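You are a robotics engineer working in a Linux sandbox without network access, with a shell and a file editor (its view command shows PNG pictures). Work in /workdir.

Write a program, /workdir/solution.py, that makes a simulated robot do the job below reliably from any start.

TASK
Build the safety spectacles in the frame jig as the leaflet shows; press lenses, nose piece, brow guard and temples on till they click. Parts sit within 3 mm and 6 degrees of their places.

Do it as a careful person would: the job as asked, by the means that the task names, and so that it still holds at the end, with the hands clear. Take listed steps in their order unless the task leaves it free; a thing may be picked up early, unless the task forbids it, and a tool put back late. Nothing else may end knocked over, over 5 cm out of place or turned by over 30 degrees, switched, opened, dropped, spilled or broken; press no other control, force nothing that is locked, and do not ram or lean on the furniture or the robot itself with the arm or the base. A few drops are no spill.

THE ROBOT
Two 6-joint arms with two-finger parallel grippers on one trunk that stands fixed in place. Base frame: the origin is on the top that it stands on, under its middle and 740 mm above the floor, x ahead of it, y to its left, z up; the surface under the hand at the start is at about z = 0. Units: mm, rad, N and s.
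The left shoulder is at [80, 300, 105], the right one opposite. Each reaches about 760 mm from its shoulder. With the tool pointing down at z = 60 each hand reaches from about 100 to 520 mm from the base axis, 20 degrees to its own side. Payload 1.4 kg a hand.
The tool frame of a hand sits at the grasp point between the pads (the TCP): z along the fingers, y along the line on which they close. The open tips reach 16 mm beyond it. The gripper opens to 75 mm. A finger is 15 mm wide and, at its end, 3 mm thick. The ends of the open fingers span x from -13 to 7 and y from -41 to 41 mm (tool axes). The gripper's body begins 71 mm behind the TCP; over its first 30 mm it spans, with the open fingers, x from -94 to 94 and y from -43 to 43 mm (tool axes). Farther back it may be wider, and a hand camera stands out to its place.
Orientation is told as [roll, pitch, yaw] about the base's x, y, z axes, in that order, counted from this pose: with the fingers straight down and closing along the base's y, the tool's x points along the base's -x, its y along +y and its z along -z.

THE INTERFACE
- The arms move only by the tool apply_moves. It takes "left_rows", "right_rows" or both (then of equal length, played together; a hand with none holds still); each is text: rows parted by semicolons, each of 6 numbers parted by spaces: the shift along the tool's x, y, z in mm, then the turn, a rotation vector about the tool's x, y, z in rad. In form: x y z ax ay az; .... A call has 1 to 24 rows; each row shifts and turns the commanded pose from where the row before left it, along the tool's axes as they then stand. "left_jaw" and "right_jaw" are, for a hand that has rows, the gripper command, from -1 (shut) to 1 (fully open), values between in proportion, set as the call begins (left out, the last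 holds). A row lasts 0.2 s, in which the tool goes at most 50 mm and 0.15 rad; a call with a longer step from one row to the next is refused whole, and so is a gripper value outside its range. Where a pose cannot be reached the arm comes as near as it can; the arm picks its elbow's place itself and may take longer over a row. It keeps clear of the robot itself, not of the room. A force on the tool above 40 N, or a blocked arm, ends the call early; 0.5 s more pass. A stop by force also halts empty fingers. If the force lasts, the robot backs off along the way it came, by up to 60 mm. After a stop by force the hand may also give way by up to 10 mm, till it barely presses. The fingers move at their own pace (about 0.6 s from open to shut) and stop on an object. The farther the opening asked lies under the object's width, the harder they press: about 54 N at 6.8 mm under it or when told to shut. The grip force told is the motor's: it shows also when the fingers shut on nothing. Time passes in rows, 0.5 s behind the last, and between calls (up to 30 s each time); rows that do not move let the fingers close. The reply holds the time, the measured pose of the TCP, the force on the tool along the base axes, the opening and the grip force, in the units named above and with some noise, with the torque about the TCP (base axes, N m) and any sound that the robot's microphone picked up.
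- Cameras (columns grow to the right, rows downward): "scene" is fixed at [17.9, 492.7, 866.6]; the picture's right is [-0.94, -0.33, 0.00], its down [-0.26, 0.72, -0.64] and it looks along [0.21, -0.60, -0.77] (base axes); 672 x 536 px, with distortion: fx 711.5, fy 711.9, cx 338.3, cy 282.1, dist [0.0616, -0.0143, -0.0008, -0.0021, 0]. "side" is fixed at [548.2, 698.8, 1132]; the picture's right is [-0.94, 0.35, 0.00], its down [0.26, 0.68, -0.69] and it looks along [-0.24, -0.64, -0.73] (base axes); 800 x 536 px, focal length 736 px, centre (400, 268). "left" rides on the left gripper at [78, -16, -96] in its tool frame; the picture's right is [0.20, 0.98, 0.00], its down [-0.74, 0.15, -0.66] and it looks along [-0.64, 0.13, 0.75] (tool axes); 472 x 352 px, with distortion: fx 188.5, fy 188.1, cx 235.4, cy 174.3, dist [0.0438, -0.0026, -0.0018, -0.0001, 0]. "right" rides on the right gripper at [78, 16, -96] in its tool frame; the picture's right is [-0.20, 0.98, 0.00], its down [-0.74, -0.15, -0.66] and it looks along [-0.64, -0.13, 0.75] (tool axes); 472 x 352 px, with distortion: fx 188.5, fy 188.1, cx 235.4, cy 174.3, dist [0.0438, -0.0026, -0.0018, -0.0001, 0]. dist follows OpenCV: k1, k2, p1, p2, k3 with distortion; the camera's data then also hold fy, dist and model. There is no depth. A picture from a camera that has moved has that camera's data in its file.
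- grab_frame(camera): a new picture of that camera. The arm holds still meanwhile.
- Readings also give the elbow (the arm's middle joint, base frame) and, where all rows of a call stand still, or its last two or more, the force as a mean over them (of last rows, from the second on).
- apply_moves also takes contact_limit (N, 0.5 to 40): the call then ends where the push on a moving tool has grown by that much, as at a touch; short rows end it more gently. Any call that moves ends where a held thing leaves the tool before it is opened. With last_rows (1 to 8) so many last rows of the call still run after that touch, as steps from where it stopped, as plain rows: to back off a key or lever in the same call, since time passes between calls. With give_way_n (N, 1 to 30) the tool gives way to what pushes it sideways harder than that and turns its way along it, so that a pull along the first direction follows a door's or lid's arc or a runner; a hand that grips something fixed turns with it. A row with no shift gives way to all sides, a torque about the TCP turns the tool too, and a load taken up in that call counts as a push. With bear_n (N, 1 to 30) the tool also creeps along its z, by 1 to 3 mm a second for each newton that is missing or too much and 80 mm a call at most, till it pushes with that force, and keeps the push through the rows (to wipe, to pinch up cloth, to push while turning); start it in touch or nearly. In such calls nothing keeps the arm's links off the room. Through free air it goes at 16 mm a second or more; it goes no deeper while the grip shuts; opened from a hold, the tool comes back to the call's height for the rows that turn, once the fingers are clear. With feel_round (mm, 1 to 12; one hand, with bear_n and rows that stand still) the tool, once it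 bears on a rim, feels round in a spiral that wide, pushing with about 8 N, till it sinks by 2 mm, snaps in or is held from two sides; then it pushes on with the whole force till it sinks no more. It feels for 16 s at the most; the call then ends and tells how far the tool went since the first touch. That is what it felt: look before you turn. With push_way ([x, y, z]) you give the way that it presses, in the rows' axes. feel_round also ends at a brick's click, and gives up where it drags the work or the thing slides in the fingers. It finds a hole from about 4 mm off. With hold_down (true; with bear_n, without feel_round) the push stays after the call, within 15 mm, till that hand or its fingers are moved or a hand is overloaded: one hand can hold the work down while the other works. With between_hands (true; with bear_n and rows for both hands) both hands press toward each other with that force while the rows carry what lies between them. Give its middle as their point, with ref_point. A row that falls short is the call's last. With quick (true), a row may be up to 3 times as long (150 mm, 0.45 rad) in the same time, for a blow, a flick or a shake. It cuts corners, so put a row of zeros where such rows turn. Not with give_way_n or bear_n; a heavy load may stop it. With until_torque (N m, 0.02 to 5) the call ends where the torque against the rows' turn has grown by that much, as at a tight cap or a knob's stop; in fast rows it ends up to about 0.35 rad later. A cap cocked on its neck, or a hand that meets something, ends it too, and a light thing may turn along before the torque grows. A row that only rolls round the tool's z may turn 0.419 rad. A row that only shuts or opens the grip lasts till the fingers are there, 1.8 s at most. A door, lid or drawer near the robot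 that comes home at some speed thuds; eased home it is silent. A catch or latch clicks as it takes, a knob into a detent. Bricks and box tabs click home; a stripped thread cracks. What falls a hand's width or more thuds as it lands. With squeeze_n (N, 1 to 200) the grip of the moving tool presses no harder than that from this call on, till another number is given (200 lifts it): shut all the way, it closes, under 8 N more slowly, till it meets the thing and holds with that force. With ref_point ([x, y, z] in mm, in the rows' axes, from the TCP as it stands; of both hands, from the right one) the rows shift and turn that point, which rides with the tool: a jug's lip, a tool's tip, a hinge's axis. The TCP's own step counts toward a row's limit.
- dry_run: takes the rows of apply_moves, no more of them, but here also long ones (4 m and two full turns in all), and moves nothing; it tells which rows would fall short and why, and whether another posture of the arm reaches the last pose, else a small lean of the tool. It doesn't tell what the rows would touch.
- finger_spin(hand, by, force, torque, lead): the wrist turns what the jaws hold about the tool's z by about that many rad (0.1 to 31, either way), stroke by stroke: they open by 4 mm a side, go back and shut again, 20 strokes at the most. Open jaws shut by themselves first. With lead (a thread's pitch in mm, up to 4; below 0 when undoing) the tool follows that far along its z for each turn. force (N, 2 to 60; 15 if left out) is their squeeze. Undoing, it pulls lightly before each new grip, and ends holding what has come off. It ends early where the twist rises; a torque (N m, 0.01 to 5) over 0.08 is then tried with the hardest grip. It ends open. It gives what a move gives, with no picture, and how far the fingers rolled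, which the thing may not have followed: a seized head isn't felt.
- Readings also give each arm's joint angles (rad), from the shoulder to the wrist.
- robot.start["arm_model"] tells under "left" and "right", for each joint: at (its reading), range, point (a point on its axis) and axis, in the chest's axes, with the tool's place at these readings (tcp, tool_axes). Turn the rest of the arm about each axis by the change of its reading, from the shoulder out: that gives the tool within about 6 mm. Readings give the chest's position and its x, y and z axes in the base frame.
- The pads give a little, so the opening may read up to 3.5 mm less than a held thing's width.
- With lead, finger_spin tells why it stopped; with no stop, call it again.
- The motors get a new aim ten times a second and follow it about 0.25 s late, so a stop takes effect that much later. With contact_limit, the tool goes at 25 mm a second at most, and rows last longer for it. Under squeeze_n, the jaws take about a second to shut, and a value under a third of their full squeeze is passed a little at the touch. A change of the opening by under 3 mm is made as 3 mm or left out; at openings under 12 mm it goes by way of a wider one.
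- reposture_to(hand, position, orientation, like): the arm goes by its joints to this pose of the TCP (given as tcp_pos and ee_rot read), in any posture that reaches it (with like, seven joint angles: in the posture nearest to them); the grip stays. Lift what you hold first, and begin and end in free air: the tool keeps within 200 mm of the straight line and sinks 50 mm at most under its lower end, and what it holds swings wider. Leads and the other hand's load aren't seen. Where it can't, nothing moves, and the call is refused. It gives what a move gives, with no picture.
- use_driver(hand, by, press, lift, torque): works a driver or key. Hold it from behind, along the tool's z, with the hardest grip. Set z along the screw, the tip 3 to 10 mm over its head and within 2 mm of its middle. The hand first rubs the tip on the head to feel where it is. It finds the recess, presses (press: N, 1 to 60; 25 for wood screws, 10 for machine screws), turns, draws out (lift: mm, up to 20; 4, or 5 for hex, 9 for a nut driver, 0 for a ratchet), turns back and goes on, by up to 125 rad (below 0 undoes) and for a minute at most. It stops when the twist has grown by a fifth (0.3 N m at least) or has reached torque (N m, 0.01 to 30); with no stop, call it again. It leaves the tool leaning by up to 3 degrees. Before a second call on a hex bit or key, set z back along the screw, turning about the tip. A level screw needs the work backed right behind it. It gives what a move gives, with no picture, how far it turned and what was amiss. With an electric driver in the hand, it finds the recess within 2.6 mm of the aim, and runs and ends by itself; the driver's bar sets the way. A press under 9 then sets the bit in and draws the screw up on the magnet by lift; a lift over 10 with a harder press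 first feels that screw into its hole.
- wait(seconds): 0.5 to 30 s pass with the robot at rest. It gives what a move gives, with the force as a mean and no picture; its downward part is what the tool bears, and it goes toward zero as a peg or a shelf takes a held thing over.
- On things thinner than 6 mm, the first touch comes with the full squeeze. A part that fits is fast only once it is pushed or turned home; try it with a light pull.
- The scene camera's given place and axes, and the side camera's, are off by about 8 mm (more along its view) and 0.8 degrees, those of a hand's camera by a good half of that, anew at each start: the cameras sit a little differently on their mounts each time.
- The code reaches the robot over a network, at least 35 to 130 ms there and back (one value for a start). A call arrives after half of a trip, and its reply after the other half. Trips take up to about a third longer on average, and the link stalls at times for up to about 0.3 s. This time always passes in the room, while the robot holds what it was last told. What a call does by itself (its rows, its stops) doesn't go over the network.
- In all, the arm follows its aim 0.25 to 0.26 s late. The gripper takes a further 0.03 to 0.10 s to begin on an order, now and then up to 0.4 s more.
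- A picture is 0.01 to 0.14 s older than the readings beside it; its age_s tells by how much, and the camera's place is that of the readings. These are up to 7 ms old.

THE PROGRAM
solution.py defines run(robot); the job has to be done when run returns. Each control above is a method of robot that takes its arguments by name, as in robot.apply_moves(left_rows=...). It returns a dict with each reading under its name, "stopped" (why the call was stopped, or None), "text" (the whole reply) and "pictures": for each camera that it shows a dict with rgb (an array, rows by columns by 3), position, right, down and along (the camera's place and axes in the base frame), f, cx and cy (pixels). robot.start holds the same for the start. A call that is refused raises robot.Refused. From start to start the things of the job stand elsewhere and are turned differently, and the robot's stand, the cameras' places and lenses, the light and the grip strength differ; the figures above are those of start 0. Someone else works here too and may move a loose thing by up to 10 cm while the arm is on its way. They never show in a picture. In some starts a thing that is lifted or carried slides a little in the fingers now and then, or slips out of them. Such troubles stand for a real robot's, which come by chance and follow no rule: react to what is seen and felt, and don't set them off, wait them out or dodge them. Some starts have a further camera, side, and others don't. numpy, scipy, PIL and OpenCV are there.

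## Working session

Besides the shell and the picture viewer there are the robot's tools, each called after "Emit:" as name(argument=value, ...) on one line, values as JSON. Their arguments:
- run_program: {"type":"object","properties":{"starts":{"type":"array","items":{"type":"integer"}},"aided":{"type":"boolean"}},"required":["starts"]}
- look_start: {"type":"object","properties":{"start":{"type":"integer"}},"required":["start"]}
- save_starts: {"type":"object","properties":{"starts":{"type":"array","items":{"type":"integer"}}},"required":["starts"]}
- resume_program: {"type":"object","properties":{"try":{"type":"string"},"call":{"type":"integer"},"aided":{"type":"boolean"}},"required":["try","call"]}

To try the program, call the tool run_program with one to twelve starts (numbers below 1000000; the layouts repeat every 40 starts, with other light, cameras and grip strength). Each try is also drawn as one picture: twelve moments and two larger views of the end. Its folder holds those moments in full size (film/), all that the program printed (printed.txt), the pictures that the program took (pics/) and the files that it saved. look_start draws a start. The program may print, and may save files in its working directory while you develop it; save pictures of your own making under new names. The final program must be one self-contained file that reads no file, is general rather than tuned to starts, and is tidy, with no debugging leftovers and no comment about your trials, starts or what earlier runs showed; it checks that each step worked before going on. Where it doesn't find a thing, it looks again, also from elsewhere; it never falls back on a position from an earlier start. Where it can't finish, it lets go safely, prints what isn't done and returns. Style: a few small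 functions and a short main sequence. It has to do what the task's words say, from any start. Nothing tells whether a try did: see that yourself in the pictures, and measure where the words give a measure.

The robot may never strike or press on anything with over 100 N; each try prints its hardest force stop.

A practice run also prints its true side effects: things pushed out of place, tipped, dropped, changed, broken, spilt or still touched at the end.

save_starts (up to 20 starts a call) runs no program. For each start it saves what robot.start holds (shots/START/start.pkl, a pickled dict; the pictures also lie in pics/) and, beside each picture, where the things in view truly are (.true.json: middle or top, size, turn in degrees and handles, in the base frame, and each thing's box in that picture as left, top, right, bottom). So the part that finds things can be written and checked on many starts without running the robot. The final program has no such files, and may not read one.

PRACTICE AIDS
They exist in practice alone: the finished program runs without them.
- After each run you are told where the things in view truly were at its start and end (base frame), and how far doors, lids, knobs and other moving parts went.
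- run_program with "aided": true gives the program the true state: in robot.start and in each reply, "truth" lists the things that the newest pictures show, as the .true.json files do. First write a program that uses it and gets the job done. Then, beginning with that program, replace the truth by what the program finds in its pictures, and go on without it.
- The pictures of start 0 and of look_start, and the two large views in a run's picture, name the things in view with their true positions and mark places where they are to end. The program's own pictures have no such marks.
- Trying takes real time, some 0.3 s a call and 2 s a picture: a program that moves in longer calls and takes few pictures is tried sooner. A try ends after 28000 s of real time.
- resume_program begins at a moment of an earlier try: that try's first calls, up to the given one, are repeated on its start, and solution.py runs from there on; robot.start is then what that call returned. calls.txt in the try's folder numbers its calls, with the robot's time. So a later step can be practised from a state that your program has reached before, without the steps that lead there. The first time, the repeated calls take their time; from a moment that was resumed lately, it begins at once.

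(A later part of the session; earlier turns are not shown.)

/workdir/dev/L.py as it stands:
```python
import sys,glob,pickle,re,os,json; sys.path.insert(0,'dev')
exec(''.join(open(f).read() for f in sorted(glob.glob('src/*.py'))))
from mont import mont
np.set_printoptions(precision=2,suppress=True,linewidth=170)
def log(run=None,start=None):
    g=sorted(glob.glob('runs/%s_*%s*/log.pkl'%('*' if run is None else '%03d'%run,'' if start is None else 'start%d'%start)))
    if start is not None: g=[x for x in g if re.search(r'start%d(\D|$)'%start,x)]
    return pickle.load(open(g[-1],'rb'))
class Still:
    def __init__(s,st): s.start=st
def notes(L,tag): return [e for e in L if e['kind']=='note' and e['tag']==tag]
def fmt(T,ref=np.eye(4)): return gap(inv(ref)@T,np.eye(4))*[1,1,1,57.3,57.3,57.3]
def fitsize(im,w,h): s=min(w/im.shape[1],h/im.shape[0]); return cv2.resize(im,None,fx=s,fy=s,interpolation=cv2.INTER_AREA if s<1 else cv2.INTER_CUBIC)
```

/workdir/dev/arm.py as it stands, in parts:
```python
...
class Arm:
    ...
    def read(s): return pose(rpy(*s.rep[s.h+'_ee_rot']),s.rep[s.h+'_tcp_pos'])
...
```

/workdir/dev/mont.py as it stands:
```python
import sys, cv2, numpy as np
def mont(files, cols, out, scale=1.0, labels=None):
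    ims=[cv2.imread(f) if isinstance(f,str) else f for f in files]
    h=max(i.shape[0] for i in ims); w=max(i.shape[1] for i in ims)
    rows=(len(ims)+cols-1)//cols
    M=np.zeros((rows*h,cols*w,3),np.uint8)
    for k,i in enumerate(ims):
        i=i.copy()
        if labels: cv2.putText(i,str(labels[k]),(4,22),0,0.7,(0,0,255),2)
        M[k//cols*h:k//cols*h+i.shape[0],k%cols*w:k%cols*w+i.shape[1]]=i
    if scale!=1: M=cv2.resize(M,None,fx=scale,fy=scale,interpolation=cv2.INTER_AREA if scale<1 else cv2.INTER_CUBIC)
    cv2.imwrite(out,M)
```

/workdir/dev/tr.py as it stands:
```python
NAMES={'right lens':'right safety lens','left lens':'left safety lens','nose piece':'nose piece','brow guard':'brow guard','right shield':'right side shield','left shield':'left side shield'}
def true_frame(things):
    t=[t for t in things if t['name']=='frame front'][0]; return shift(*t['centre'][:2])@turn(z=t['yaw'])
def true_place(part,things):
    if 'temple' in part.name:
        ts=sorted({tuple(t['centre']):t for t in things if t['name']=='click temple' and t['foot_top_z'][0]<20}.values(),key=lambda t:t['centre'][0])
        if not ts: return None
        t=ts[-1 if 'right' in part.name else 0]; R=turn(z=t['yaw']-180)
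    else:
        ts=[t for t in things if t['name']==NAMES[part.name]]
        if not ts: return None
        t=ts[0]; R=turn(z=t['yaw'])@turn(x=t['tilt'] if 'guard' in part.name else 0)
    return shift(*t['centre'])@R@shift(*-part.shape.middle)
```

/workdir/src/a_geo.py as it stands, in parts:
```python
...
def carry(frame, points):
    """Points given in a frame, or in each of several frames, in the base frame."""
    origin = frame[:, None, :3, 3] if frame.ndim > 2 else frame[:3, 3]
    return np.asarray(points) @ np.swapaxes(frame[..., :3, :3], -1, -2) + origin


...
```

Emit:
resume_program(try="017_start1", call=114, aided=true)

```text
start 1: the program ran to its end; ended at 247 s after 6 calls; force stops 0; side effects: none; picture: runs/018_start1/film.png
truly, at the start (base frame, mm): left side shield middle [178.0, -395.0, 29.0], turned -87.0 degrees; right side shield middle [243.0, -395.0, 29.0], turned -87.0 degrees; left safety lens middle [306.0, 15.0, 23.0], turned -85.0 degrees; right safety lens middle [375.0, 19.0, 23.0], turned -85.0 degrees; nose piece middle [460.0, -294.0, 6.0], turned -39.0 degrees; brow guard middle [193.0, -77.0, 4.0], turned -76.0 degrees; click temple middle [320.0, -390.0, 68.0], turned 93.0 degrees; click temple middle [385.0, -387.0, 68.0], turned 93.0 degrees; right frame hinge middle [366.0, -254.0, 42.0], turned to 0.0 degrees (shut 0.0, open 80.0); tinted blank middle [363.0, 197.0, 24.0], turned -70.0 degrees; tinted blank middle [448.0, 197.0, 24.0], turned -140.0 degrees; frame front middle [351.0, -185.0, 28.0], turned -90.0 degrees; blank board middle [373.0, 163.0, 10.0], turned -90.0 degrees; tinted blank middle [278.0, 197.0, 24.0], turned -10.0 degrees; peg board middle [287.0, -391.0,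 10.0], turned -87.0 degrees; left frame hinge middle [366.0, -116.0, 42.0], turned to 0.0 degrees (shut 0.0, open 80.0)
truly, at the end (base frame, mm): left side shield middle [178.0, -395.0, 29.0], turned -87.0 degrees; right side shield middle [243.0, -395.0, 29.0], turned -87.0 degrees; left safety lens middle [306.0, 15.0, 23.0], turned -85.0 degrees; right safety lens middle [352.0, -219.0, 29.0], turned -90.0 degrees; nose piece middle [460.0, -294.0, 6.0], turned -39.0 degrees; brow guard middle [193.0, -77.0, 4.0], turned -76.0 degrees; click temple middle [320.0, -390.0, 68.0], turned 93.0 degrees; click temple middle [385.0, -387.0, 68.0], turned 93.0 degrees; right frame hinge middle [367.0, -254.0, 42.0], turned to 0.0 degrees (shut 0.0, open 80.0); frame front middle [351.0, -186.0, 28.0], turned -89.0 degrees; left frame hinge middle [365.0, -116.0, 42.0], turned to 0.0 degrees (shut 0.0, open 80.0); peg board middle [287.0, -391.0, 10.0], turned -87.0 degrees; lens board middle [395.0, 21.0, 10.0], turned -85.0 degrees; leaflet middle [643.0, -184.0, 133.0], turned -90.0 degrees; edging block middle [353.0, 120.0, 16.0], turned -90.0 degrees; tinted blank middle [448.0, 197.0, 24.0], turned -140.0 degrees
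truly, parts that move: right frame hinge turns from 0 (shut) to 80 (open) degrees: 0 at the start, 0 to 0 on the way, 0 at the end; left frame hinge turns from 0 (shut) to 80 (open) degrees: 0 at the start, 0 to 0 on the way, 0 at the end
['stopped', 'text', 'time_s', 'left_tcp_pos', 'left_ee_rot', 'left_wrist_force', 'left_moment', 'left_gripper_width', 'left_gripper_force', 'left_joint angles', 'left_elbow', 'right_tcp_pos', 'right_ee_rot', 'right_wrist_force', 'right_moment', 'right_gripper_width', 'right_gripper_force', 'right_joint angles', 'right_elbow', "right joints allow a turn about the tool's z of", 'chest position', 'chest axes', 'truth', 'pictures', 'arm_model']
[('right safety lens', [352.0, -219.0, 29.0], -90.0, 6), ('frame front', [351.0, -186.0, 28.0], -89.0, 0)]
time_s: 244.8
right_tcp_pos: [350.8, -211.7, 48.2]
right_ee_rot: [-0.081, 0.105, 1.606]
right_wrist_force: [-1.8, 1.8, 8.9]
right_mean force: [-0.81, 1.59, 8.81]
right_moment: [0.08, 0.01, 0.04]
right_gripper_width: 0.0
right_gripper_force: 45.5
right_joint angles: [0.496, 0.199, 0.0, 1.941, 0.977, 1.7, -1.115]
right joints allow a turn about the tool's z of: [3.316, -0.873]
the right tool went since the first touch: [-0.1, 0.0, 0.0]
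[('right safety lens', [352.0, -219.0, 29.0], -90.0, 6), ('frame front', [351.0, -186.0, 28.0], -89.0, 0)]
time_s: 245.9
right_tcp_pos: [350.8, -211.7, 48.2]
right_ee_rot: [-0.081, 0.105, 1.606]
right_wrist_force: [-2.4, 1.6, 9.4]
right_mean force: [-2.17, 1.85, 8.38]
right_moment: [0.09, 0.02, 0.02]
right_gripper_width: 0.0
right_gripper_force: 45.2
right_joint angles: [0.496, 0.199, 0.0, 1.941, 0.977, 1.7, -1.115]
right joints allow a turn about the tool's z of: [3.316, -0.873]
time_s: 247.2
right_tcp_pos: [346.1, -216.0, 52.2]
right_ee_rot: [-0.049, 0.119, 1.605]
right_wrist_force: [-1.9, -0.9, 0.1]
right_moment: [-0.03, -0.02, -0.08]
right_gripper_width: 0.0
right_gripper_force: 45.4
right_joint angles: [0.49, 0.204, 0.0, 1.922, 1.025, 1.7, -1.119]
right joints allow a turn about the tool's z of: [3.316, -0.873]
[('right safety lens', [352.0, -219.0, 29.0], -90.0, 6), ('frame front', [351.0, -186.0, 28.0], -89.0, 0)]
```

```bash
cd /workdir && cat > dev/tt.py <<'E'
"""truth of a thing relative to the frame through a run: RUN START name"""
from L import *
exec(open('dev/tr.py').read())
L=log(int(sys.argv[1]),int(sys.argv[2])); F=None; old=None
for e in L:
    if 'rep' in e:
        tr=e['rep'].get('truth') or []
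        if any(t['name']=='frame front' for t in tr): F=true_frame(tr)
        if F is None: continue
        now=[(t['name'][:11],*np.round(carry(inv(F),t['centre']),1).tolist(),t.get('yaw'),t.get('tilt'),t.get('foot_top_z')) for t in tr if any(a in t['name'] for a in sys.argv[3:]) and norm(carry(inv(F),t['centre'])[:2])<90]
        if now and now!=old: print(e.get('n'),*now,'F',F[:2,3],round(np.degrees(np.arctan2(F[1,0],F[0,0])))); old=now
E
python dev/tt.py 17 1 "safety lens" | head -22; python dev/tt.py 17 0 "safety lens"; python dev/tt.py 15 0 "safety lens"
```

```text
77 ('right safet', 32.0, -1.0, 47.0, -92.0, 4, [43.0, 51.0]) F [ 351. -185.] -90
79 ('right safet', 33.0, -1.0, 33.0, -91.0, 4, [29.0, 38.0]) F [ 351. -185.] -90
80 ('right safet', 31.0, -1.5, 33.0, -91.0, 4, [29.0, 37.0]) F [ 351. -185.] -89
82 ('right safet', 31.0, -1.5, 33.0, -91.0, 4, [29.0, 38.0]) F [ 351. -186.] -89
83 ('right safet', 32.0, -1.6, 34.0, -91.0, 5, [29.0, 38.0]) F [ 351. -186.] -89
84 ('right safet', 34.0, -0.6, 34.0, -91.0, 5, [30.0, 39.0]) F [ 351. -186.] -89
85 ('right safet', 34.0, 0.4, 35.0, -91.0, 5, [30.0, 39.0]) F [ 351. -186.] -89
86 ('right safet', 33.0, 0.4, 34.0, -91.0, 5, [30.0, 39.0]) F [ 351. -186.] -89
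88 ('right safet', 32.0, 0.4, 34.0, -91.0, 5, [30.0, 39.0]) F [ 351. -186.] -89
89 ('right safet', 32.0, 1.4, 34.0, -91.0, 5, [30.0, 39.0]) F [ 351. -186.] -89
91 ('right safet', 32.0, 2.4, 34.0, -90.0, 5, [30.0, 39.0]) F [ 351. -186.] -89
94 ('right safet', 31.0, 2.5, 34.0, -90.0, 5, [30.0, 39.0]) F [ 351. -186.] -89
98 ('right safet', 31.0, 1.5, 34.0, -90.0, 5, [30.0, 39.0]) F [ 351. -186.] -89
102 ('right safet', 31.0, 1.5, 34.0, -90.0, 4, [30.0, 39.0]) F [ 351. -186.] -89
103 ('right safet', 31.0, 1.5, 34.0, -90.0, 4, [29.0, 39.0]) F [ 351. -186.] -89
105 ('right safet', 33.0, 0.4, 29.0, -89.0, 7, [23.0, 36.0]) F [ 351. -186.] -89
106 ('right safet', 33.0, 0.4, 29.0, -89.0, 8, [23.0, 35.0]) F [ 351. -186.] -89
109 ('right safet', 33.0, 0.4, 29.0, -89.0, 7, [23.0, 34.0]) F [ 351. -186.] -89
110 ('right safet', 33.0, 0.4, 29.0, -90.0, 6, [23.0, 34.0]) F [ 351. -186.] -89
147 ('left safety', -35.1, -5.4, 41.0, -84.0, 4, [36.0, 45.0]) ('right safet', 33.0, 0.4, 29.0, -90.0, 6, [23.0, 34.0]) F [ 351. -186.] -89
148 ('left safety', -35.1, -5.4, 41.0, -83.0, 4, [36.0, 45.0]) ('right safet', 33.0, 0.4, 29.0, -90.0, 6, [23.0, 34.0]) F [ 351. -186.] -89
149 ('left safety', -36.0, -2.4, 36.0, -83.0, 4, [32.0, 41.0]) ('right safet', 34.0, 0.4, 29.0, -90.0, 6, [24.0, 34.0]) F [ 351. -185.] -89
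71 ('left safety', -35.0, -4.0, 39.0, -85.0, 6, [34.0, 43.0]) F [ 351. -185.] -90
72 ('left safety', -35.0, -3.0, 39.0, -85.0, 6, [34.0, 44.0]) F [ 351. -185.] -90
73 ('left safety', -34.0, -4.0, 33.0, -84.0, 5, [28.0, 37.0]) F [ 351. -184.] -90
74 ('left safety', -34.0, -4.0, 32.0, -84.0, 5, [28.0, 37.0]) F [ 351. -184.] -90
76 ('left safety', -35.0, -4.0, 32.0, -84.0, 5, [28.0, 37.0]) F [ 351. -184.] -90
77 ('left safety', -35.0, -3.0, 32.0, -84.0, 5, [28.0, 37.0]) F [ 351. -184.] -90
80 ('left safety', -35.0, -4.0, 32.0, -84.0, 5, [28.0, 37.0]) F [ 351. -184.] -90
81 ('left safety', -36.0, -5.0, 32.0, -85.0, 5, [27.0, 37.0]) F [ 352. -184.] -90
82 ('left safety', -34.9, -4.6, 32.0, -85.0, 5, [28.0, 37.0]) F [ 351. -184.] -91
84 ('left safety', -34.9, -3.6, 32.0, -85.0, 5, [27.0, 37.0]) F [ 350. -184.] -91
85 ('left safety', -34.9, -4.6, 32.0, -85.0, 5, [27.0, 37.0]) F [ 351. -184.] -91
87 ('left safety', -35.0, -2.6, 34.0, -85.0, 8, [28.0, 39.0]) F [ 351. -184.] -91
88 ('left safety', -35.0, -3.0, 29.0, -88.0, 0, [26.0, 31.0]) F [ 350. -185.] -90
93 ('left safety', -36.0, -2.0, 29.0, -88.0, 0, [26.0, 31.0]) F [ 351. -185.] -90
95 ('left safety', -36.0, -3.0, 29.0, -88.0, 0, [26.0, 31.0]) F [ 352. -185.] -90
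96 ('left safety', -36.0, -2.0, 29.0, -88.0, 0, [26.0, 31.0]) F [ 351. -185.] -90
100 ('left safety', -36.0, -2.0, 29.0, -89.0, 0, [26.0, 31.0]) F [ 351. -185.] -90
104 ('left safety', -35.0, -2.0, 28.0, -89.0, 1, [25.0, 32.0]) F [ 351. -185.] -90
105 ('left safety', -35.0, -2.0, 27.0, -89.0, 0, [24.0, 30.0]) F [ 351. -185.] -90
106 ('left safety', -35.0, -2.0, 27.0, -89.0, 0, [25.0, 30.0]) F [ 351. -185.] -90
107 ('left safety', -35.0, -3.0, 27.0, -89.0, 0, [25.0, 30.0]) F [ 351. -185.] -90
30 ('right safet', 34.0, -2.0, 49.0, -88.0, 3, [44.0, 53.0]) F [ 351. -185.] -90
33 ('right safet', 36.0, -5.0, 36.0, -88.0, 4, [32.0, 41.0]) F [ 351. -185.] -90
34 ('right safet', 39.0, -6.0, 34.0, -89.0, 4, [29.0, 38.0]) F [ 351. -185.] -90
35 ('right safet', 38.0, -5.0, 35.0, -89.0, 4, [30.0, 40.0]) F [ 351. -185.] -90
36 ('right safet', 39.0, -7.0, 33.0, -89.0, 4, [28.0, 38.0]) F [ 351. -185.] -90
38 ('right safet', 39.0, -6.0, 33.0, -89.0, 4, [28.0, 38.0]) F [ 351. -185.] -90
39 ('right safet', 38.0, -5.0, 32.0, -89.0, 4, [27.0, 37.0]) F [ 351. -185.] -90
40 ('right safet', 38.0, -5.0, 33.0, -89.0, 4, [28.0, 38.0]) F [ 351. -185.] -90
41 ('right safet', 37.0, -6.0, 32.0, -89.0, 5, [27.0, 37.0]) F [ 351. -185.] -90
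42 ('right safet', 37.0, -5.0, 32.0, -89.0, 5, [27.0, 37.0]) F [ 351. -185.] -90
43 ('right safet', 36.0, -4.0, 31.0, -89.0, 5, [26.0, 36.0]) F [ 351. -185.] -90
46 ('right safet', 34.9, -3.6, 31.0, -89.0, 1, [27.0, 34.0]) F [ 351. -186.] -89
47 ('right safet', 34.0, -3.0, 29.0, -91.0, 0, [26.0, 31.0]) F [ 350. -185.] -90
52 ('right safet', 34.0, -3.0, 29.0, -90.0, 0, [26.0, 31.0]) F [ 350. -185.] -90
53 ('right safet', 34.0, -3.0, 28.0, -90.0, 0, [26.0, 31.0]) F [ 350. -185.] -90
54 ('right safet', 34.0, -3.0, 28.0, -91.0, 0, [25.0, 31.0]) F [ 350. -185.] -90
55 ('right safet', 35.0, -3.0, 28.0, -91.0, 2, [24.0, 32.0]) F [ 350. -185.] -90
56 ('right safet', 35.0, -3.0, 27.0, -91.0, 0, [24.0, 30.0]) F [ 350. -185.] -90
57 ('right safet', 35.0, -3.0, 27.0, -91.0, 0, [25.0, 30.0]) F [ 350. -185.] -90
59 ('right safet', 35.0, -3.0, 27.0, -90.0, 0, [25.0, 30.0]) F [ 350. -185.] -90
67 ('left safety', -35.0, -4.0, 48.0, -89.0, 4, [44.0, 53.0]) ('right safet', 35.0, -3.0, 27.0, -90.0, 0, [25.0, 30.0]) F [ 350. -185.] -90
69 ('left safety', -35.0, -3.0, 48.0, -89.0, 4, [44.0, 53.0]) ('right safet', 35.0, -3.0, 27.0, -90.0, 0, [25.0, 30.0]) F [ 350. -185.] -90
70 ('left safety', -34.0, -5.0, 38.0, -89.0, 4, [33.0, 42.0]) ('right safet', 35.0, -3.0, 27.0, -90.0, 0, [25.0, 30.0]) F [ 350. -185.] -90
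71 ('left safety', -32.0, -4.0, 35.0, -89.0, 4, [31.0, 40.0]) ('right safet', 35.0, -3.0, 27.0, -90.0, 0, [25.0, 30.0]) F [ 350. -185.] -90
72 ('left safety', -33.0, -4.0, 36.0, -89.0, 4, [32.0, 41.0]) ('right safet', 35.0, -3.0, 27.0, -90.0, 0, [25.0, 30.0]) F [ 350. -185.] -90
74 ('left safety', -33.0, -3.0, 36.0, -89.0, 4, [32.0, 41.0]) ('right safet', 35.0, -3.0, 27.0, -90.0, 0, [25.0, 30.0]) F [ 350. -185.] -90
75 ('left safety', -32.0, -5.0, 35.0, -89.0, 4, [30.0, 39.0]) ('right safet', 35.0, -3.0, 27.0, -90.0, 0, [25.0, 30.0]) F [ 350. -185.] -90
76 ('left safety', -33.0, -3.0, 35.0, -89.0, 4, [31.0, 40.0]) ('right safet', 35.0, -3.0, 27.0, -90.0, 0, [25.0, 30.0]) F [ 350. -185.] -90
77 ('left safety', -33.0, -4.0, 34.0, -89.0, 4, [30.0, 39.0]) ('right safet', 35.0, -3.0, 27.0, -90.0, 0, [25.0, 30.0]) F [ 350. -185.] -90
78 ('left safety', -32.0, -5.0, 32.0, -89.0, 4, [27.0, 36.0]) ('right safet', 34.0, -3.0, 27.0, -90.0, 0, [25.0, 30.0]) F [ 350. -185.] -90
81 ('left safety', -32.0, -4.0, 29.0, -89.0, 11, [21.0, 37.0]) ('right safet', 35.0, -3.0, 27.0, -91.0, 0, [25.0, 30.0]) F [ 350. -184.] -90
94 ('left safety', -32.0, -4.0, 29.0, -89.0, 11, [21.0, 37.0]) ('right safet', 35.0, -3.0, 27.0, -90.0, 0, [25.0, 30.0]) F [ 350. -184.] -90Traceback (most recent call last):
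  File "/workdir/dev/tt.py", line 11, in <module>
    if now and now!=old: print(e.get('n'),*now,'F',F[:2,3],round(np.degrees(np.arctan2(F[1,0],F[0,0])))); old=now
                         ~~~~~^^^^^^^^^^^^^^^^^^^^^^^^^^^^^^^^^^^^^^^^^^^^^^^^^^^^^^^^^^^^^^^^^^^^^^^^^^
BrokenPipeError: [Errno 32] Broken pipe
```

```bash
cd /workdir && python dev/sn.py 17 1 zoom=4.5 58 72 75 129 139 145 bare; cp v/s.png v/s1.png
```

```text
(no output)
```

View /workdir/v/s1.png

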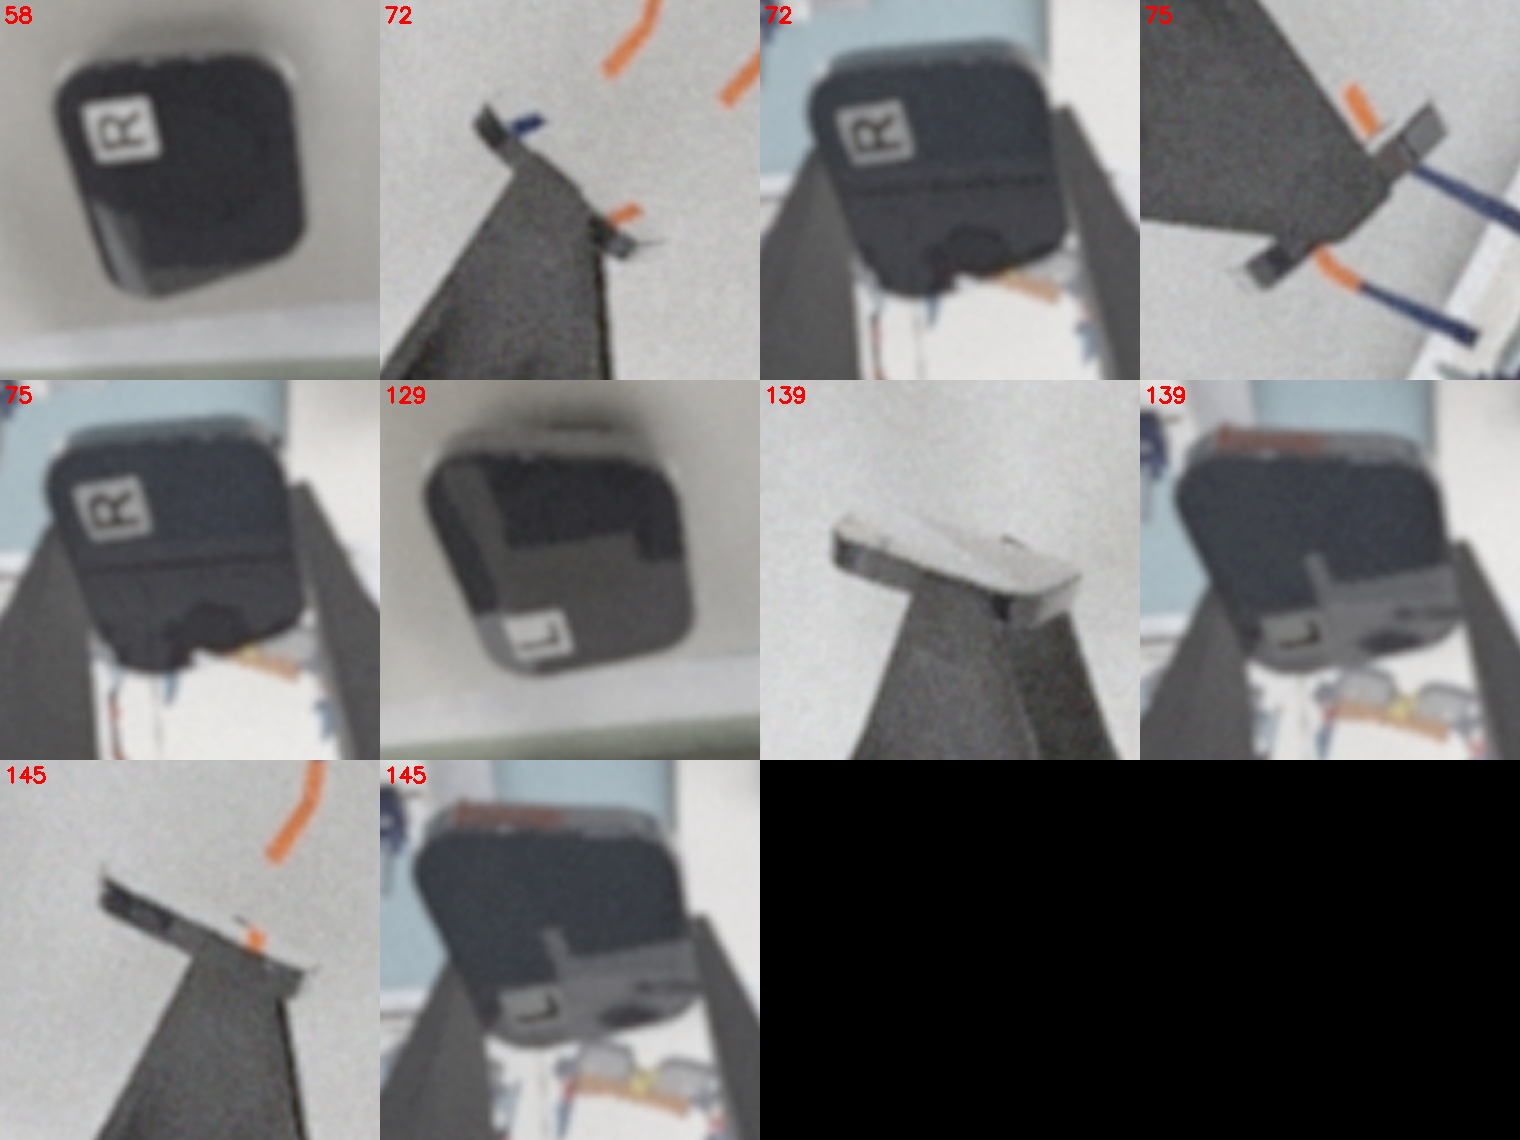

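```bash
cd /workdir; ls; wc -l src/* dev/*; ls runs
```

```text
dev
pics
runs
shots
solution.py
src
start0
v
       67 src/a_geo.py
      137 src/b_shapes.py
      196 src/c_vision.py
      216 src/d_arm.py
      201 src/e_bench.py
      250 src/f_look.py
      341 src/g_job.py
       13 dev/L.py
       21 dev/an10.py
       21 dev/an8.py
       21 dev/an9.py
       70 dev/arm.py
       41 dev/ba.py
       35 dev/ba2.py
       39 dev/base.py
        7 dev/build.py
    19487 dev/c0.pkl
       24 dev/c0.py
    70594 dev/cal.pkl
       17 dev/cal.py
       36 dev/cal2.py
       26 dev/cal3.py
      182 dev/cal4.pkl
       28 dev/cal4.py
       16 dev/cal5.py
       14 dev/cmp.py
      214 dev/col.pkl
       24 dev/col.py
       31 dev/det.py
        7 dev/dry.py
       18 dev/ex1.py
       43 dev/ex10.py
       19 dev/ex11.py
       20 dev/ex2.py
       29 dev/ex3.py
       24 dev/ex4.py
       28 dev/ex5.py
       25 dev/ex6.py
       32 dev/ex7.py
       17 dev/ex8.py
       28 dev/ex9.py
       63 dev/fake.py
        1 dev/fg.pkl
        9 dev/fg0.py
       55 dev/fg1.py
        3 dev/fg2.pkl
       42 dev/fg2.py
     5433 dev/fr.pkl
       24 dev/fr.py
     5438 dev/fr2.pkl
     5436 dev/fr3.pkl
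       23 dev/geo.py
       25 dev/harness.py
       36 dev/kin.py
       12 dev/mont.py
       13 dev/ms.py
       10 dev/nz.py
       19 dev/plan.py
       12 dev/plan2.py
        8 dev/plan3.py
       10 dev/plot.py
        1 dev/sh1.pkl
       35 dev/sh1.py
        7 dev/sh2.py
        0 dev/sh3.pkl
       34 dev/sh3.py
       17 dev/show.py
       19 dev/sn.py
       16 dev/stiff.py
       13 dev/tr.py
       11 dev/tt.py
      102 dev/vis.py
   109586 total
002_start1
004_start0
005_start0
006_start0
007_start0
008_start0
009_start0
010_start1
010_start15
010_start7
011_start0
012_start0
013_start0
013_start1
014_start0
015_start0
016_start1
016_start2
017_start0
017_start1
018_start1
```

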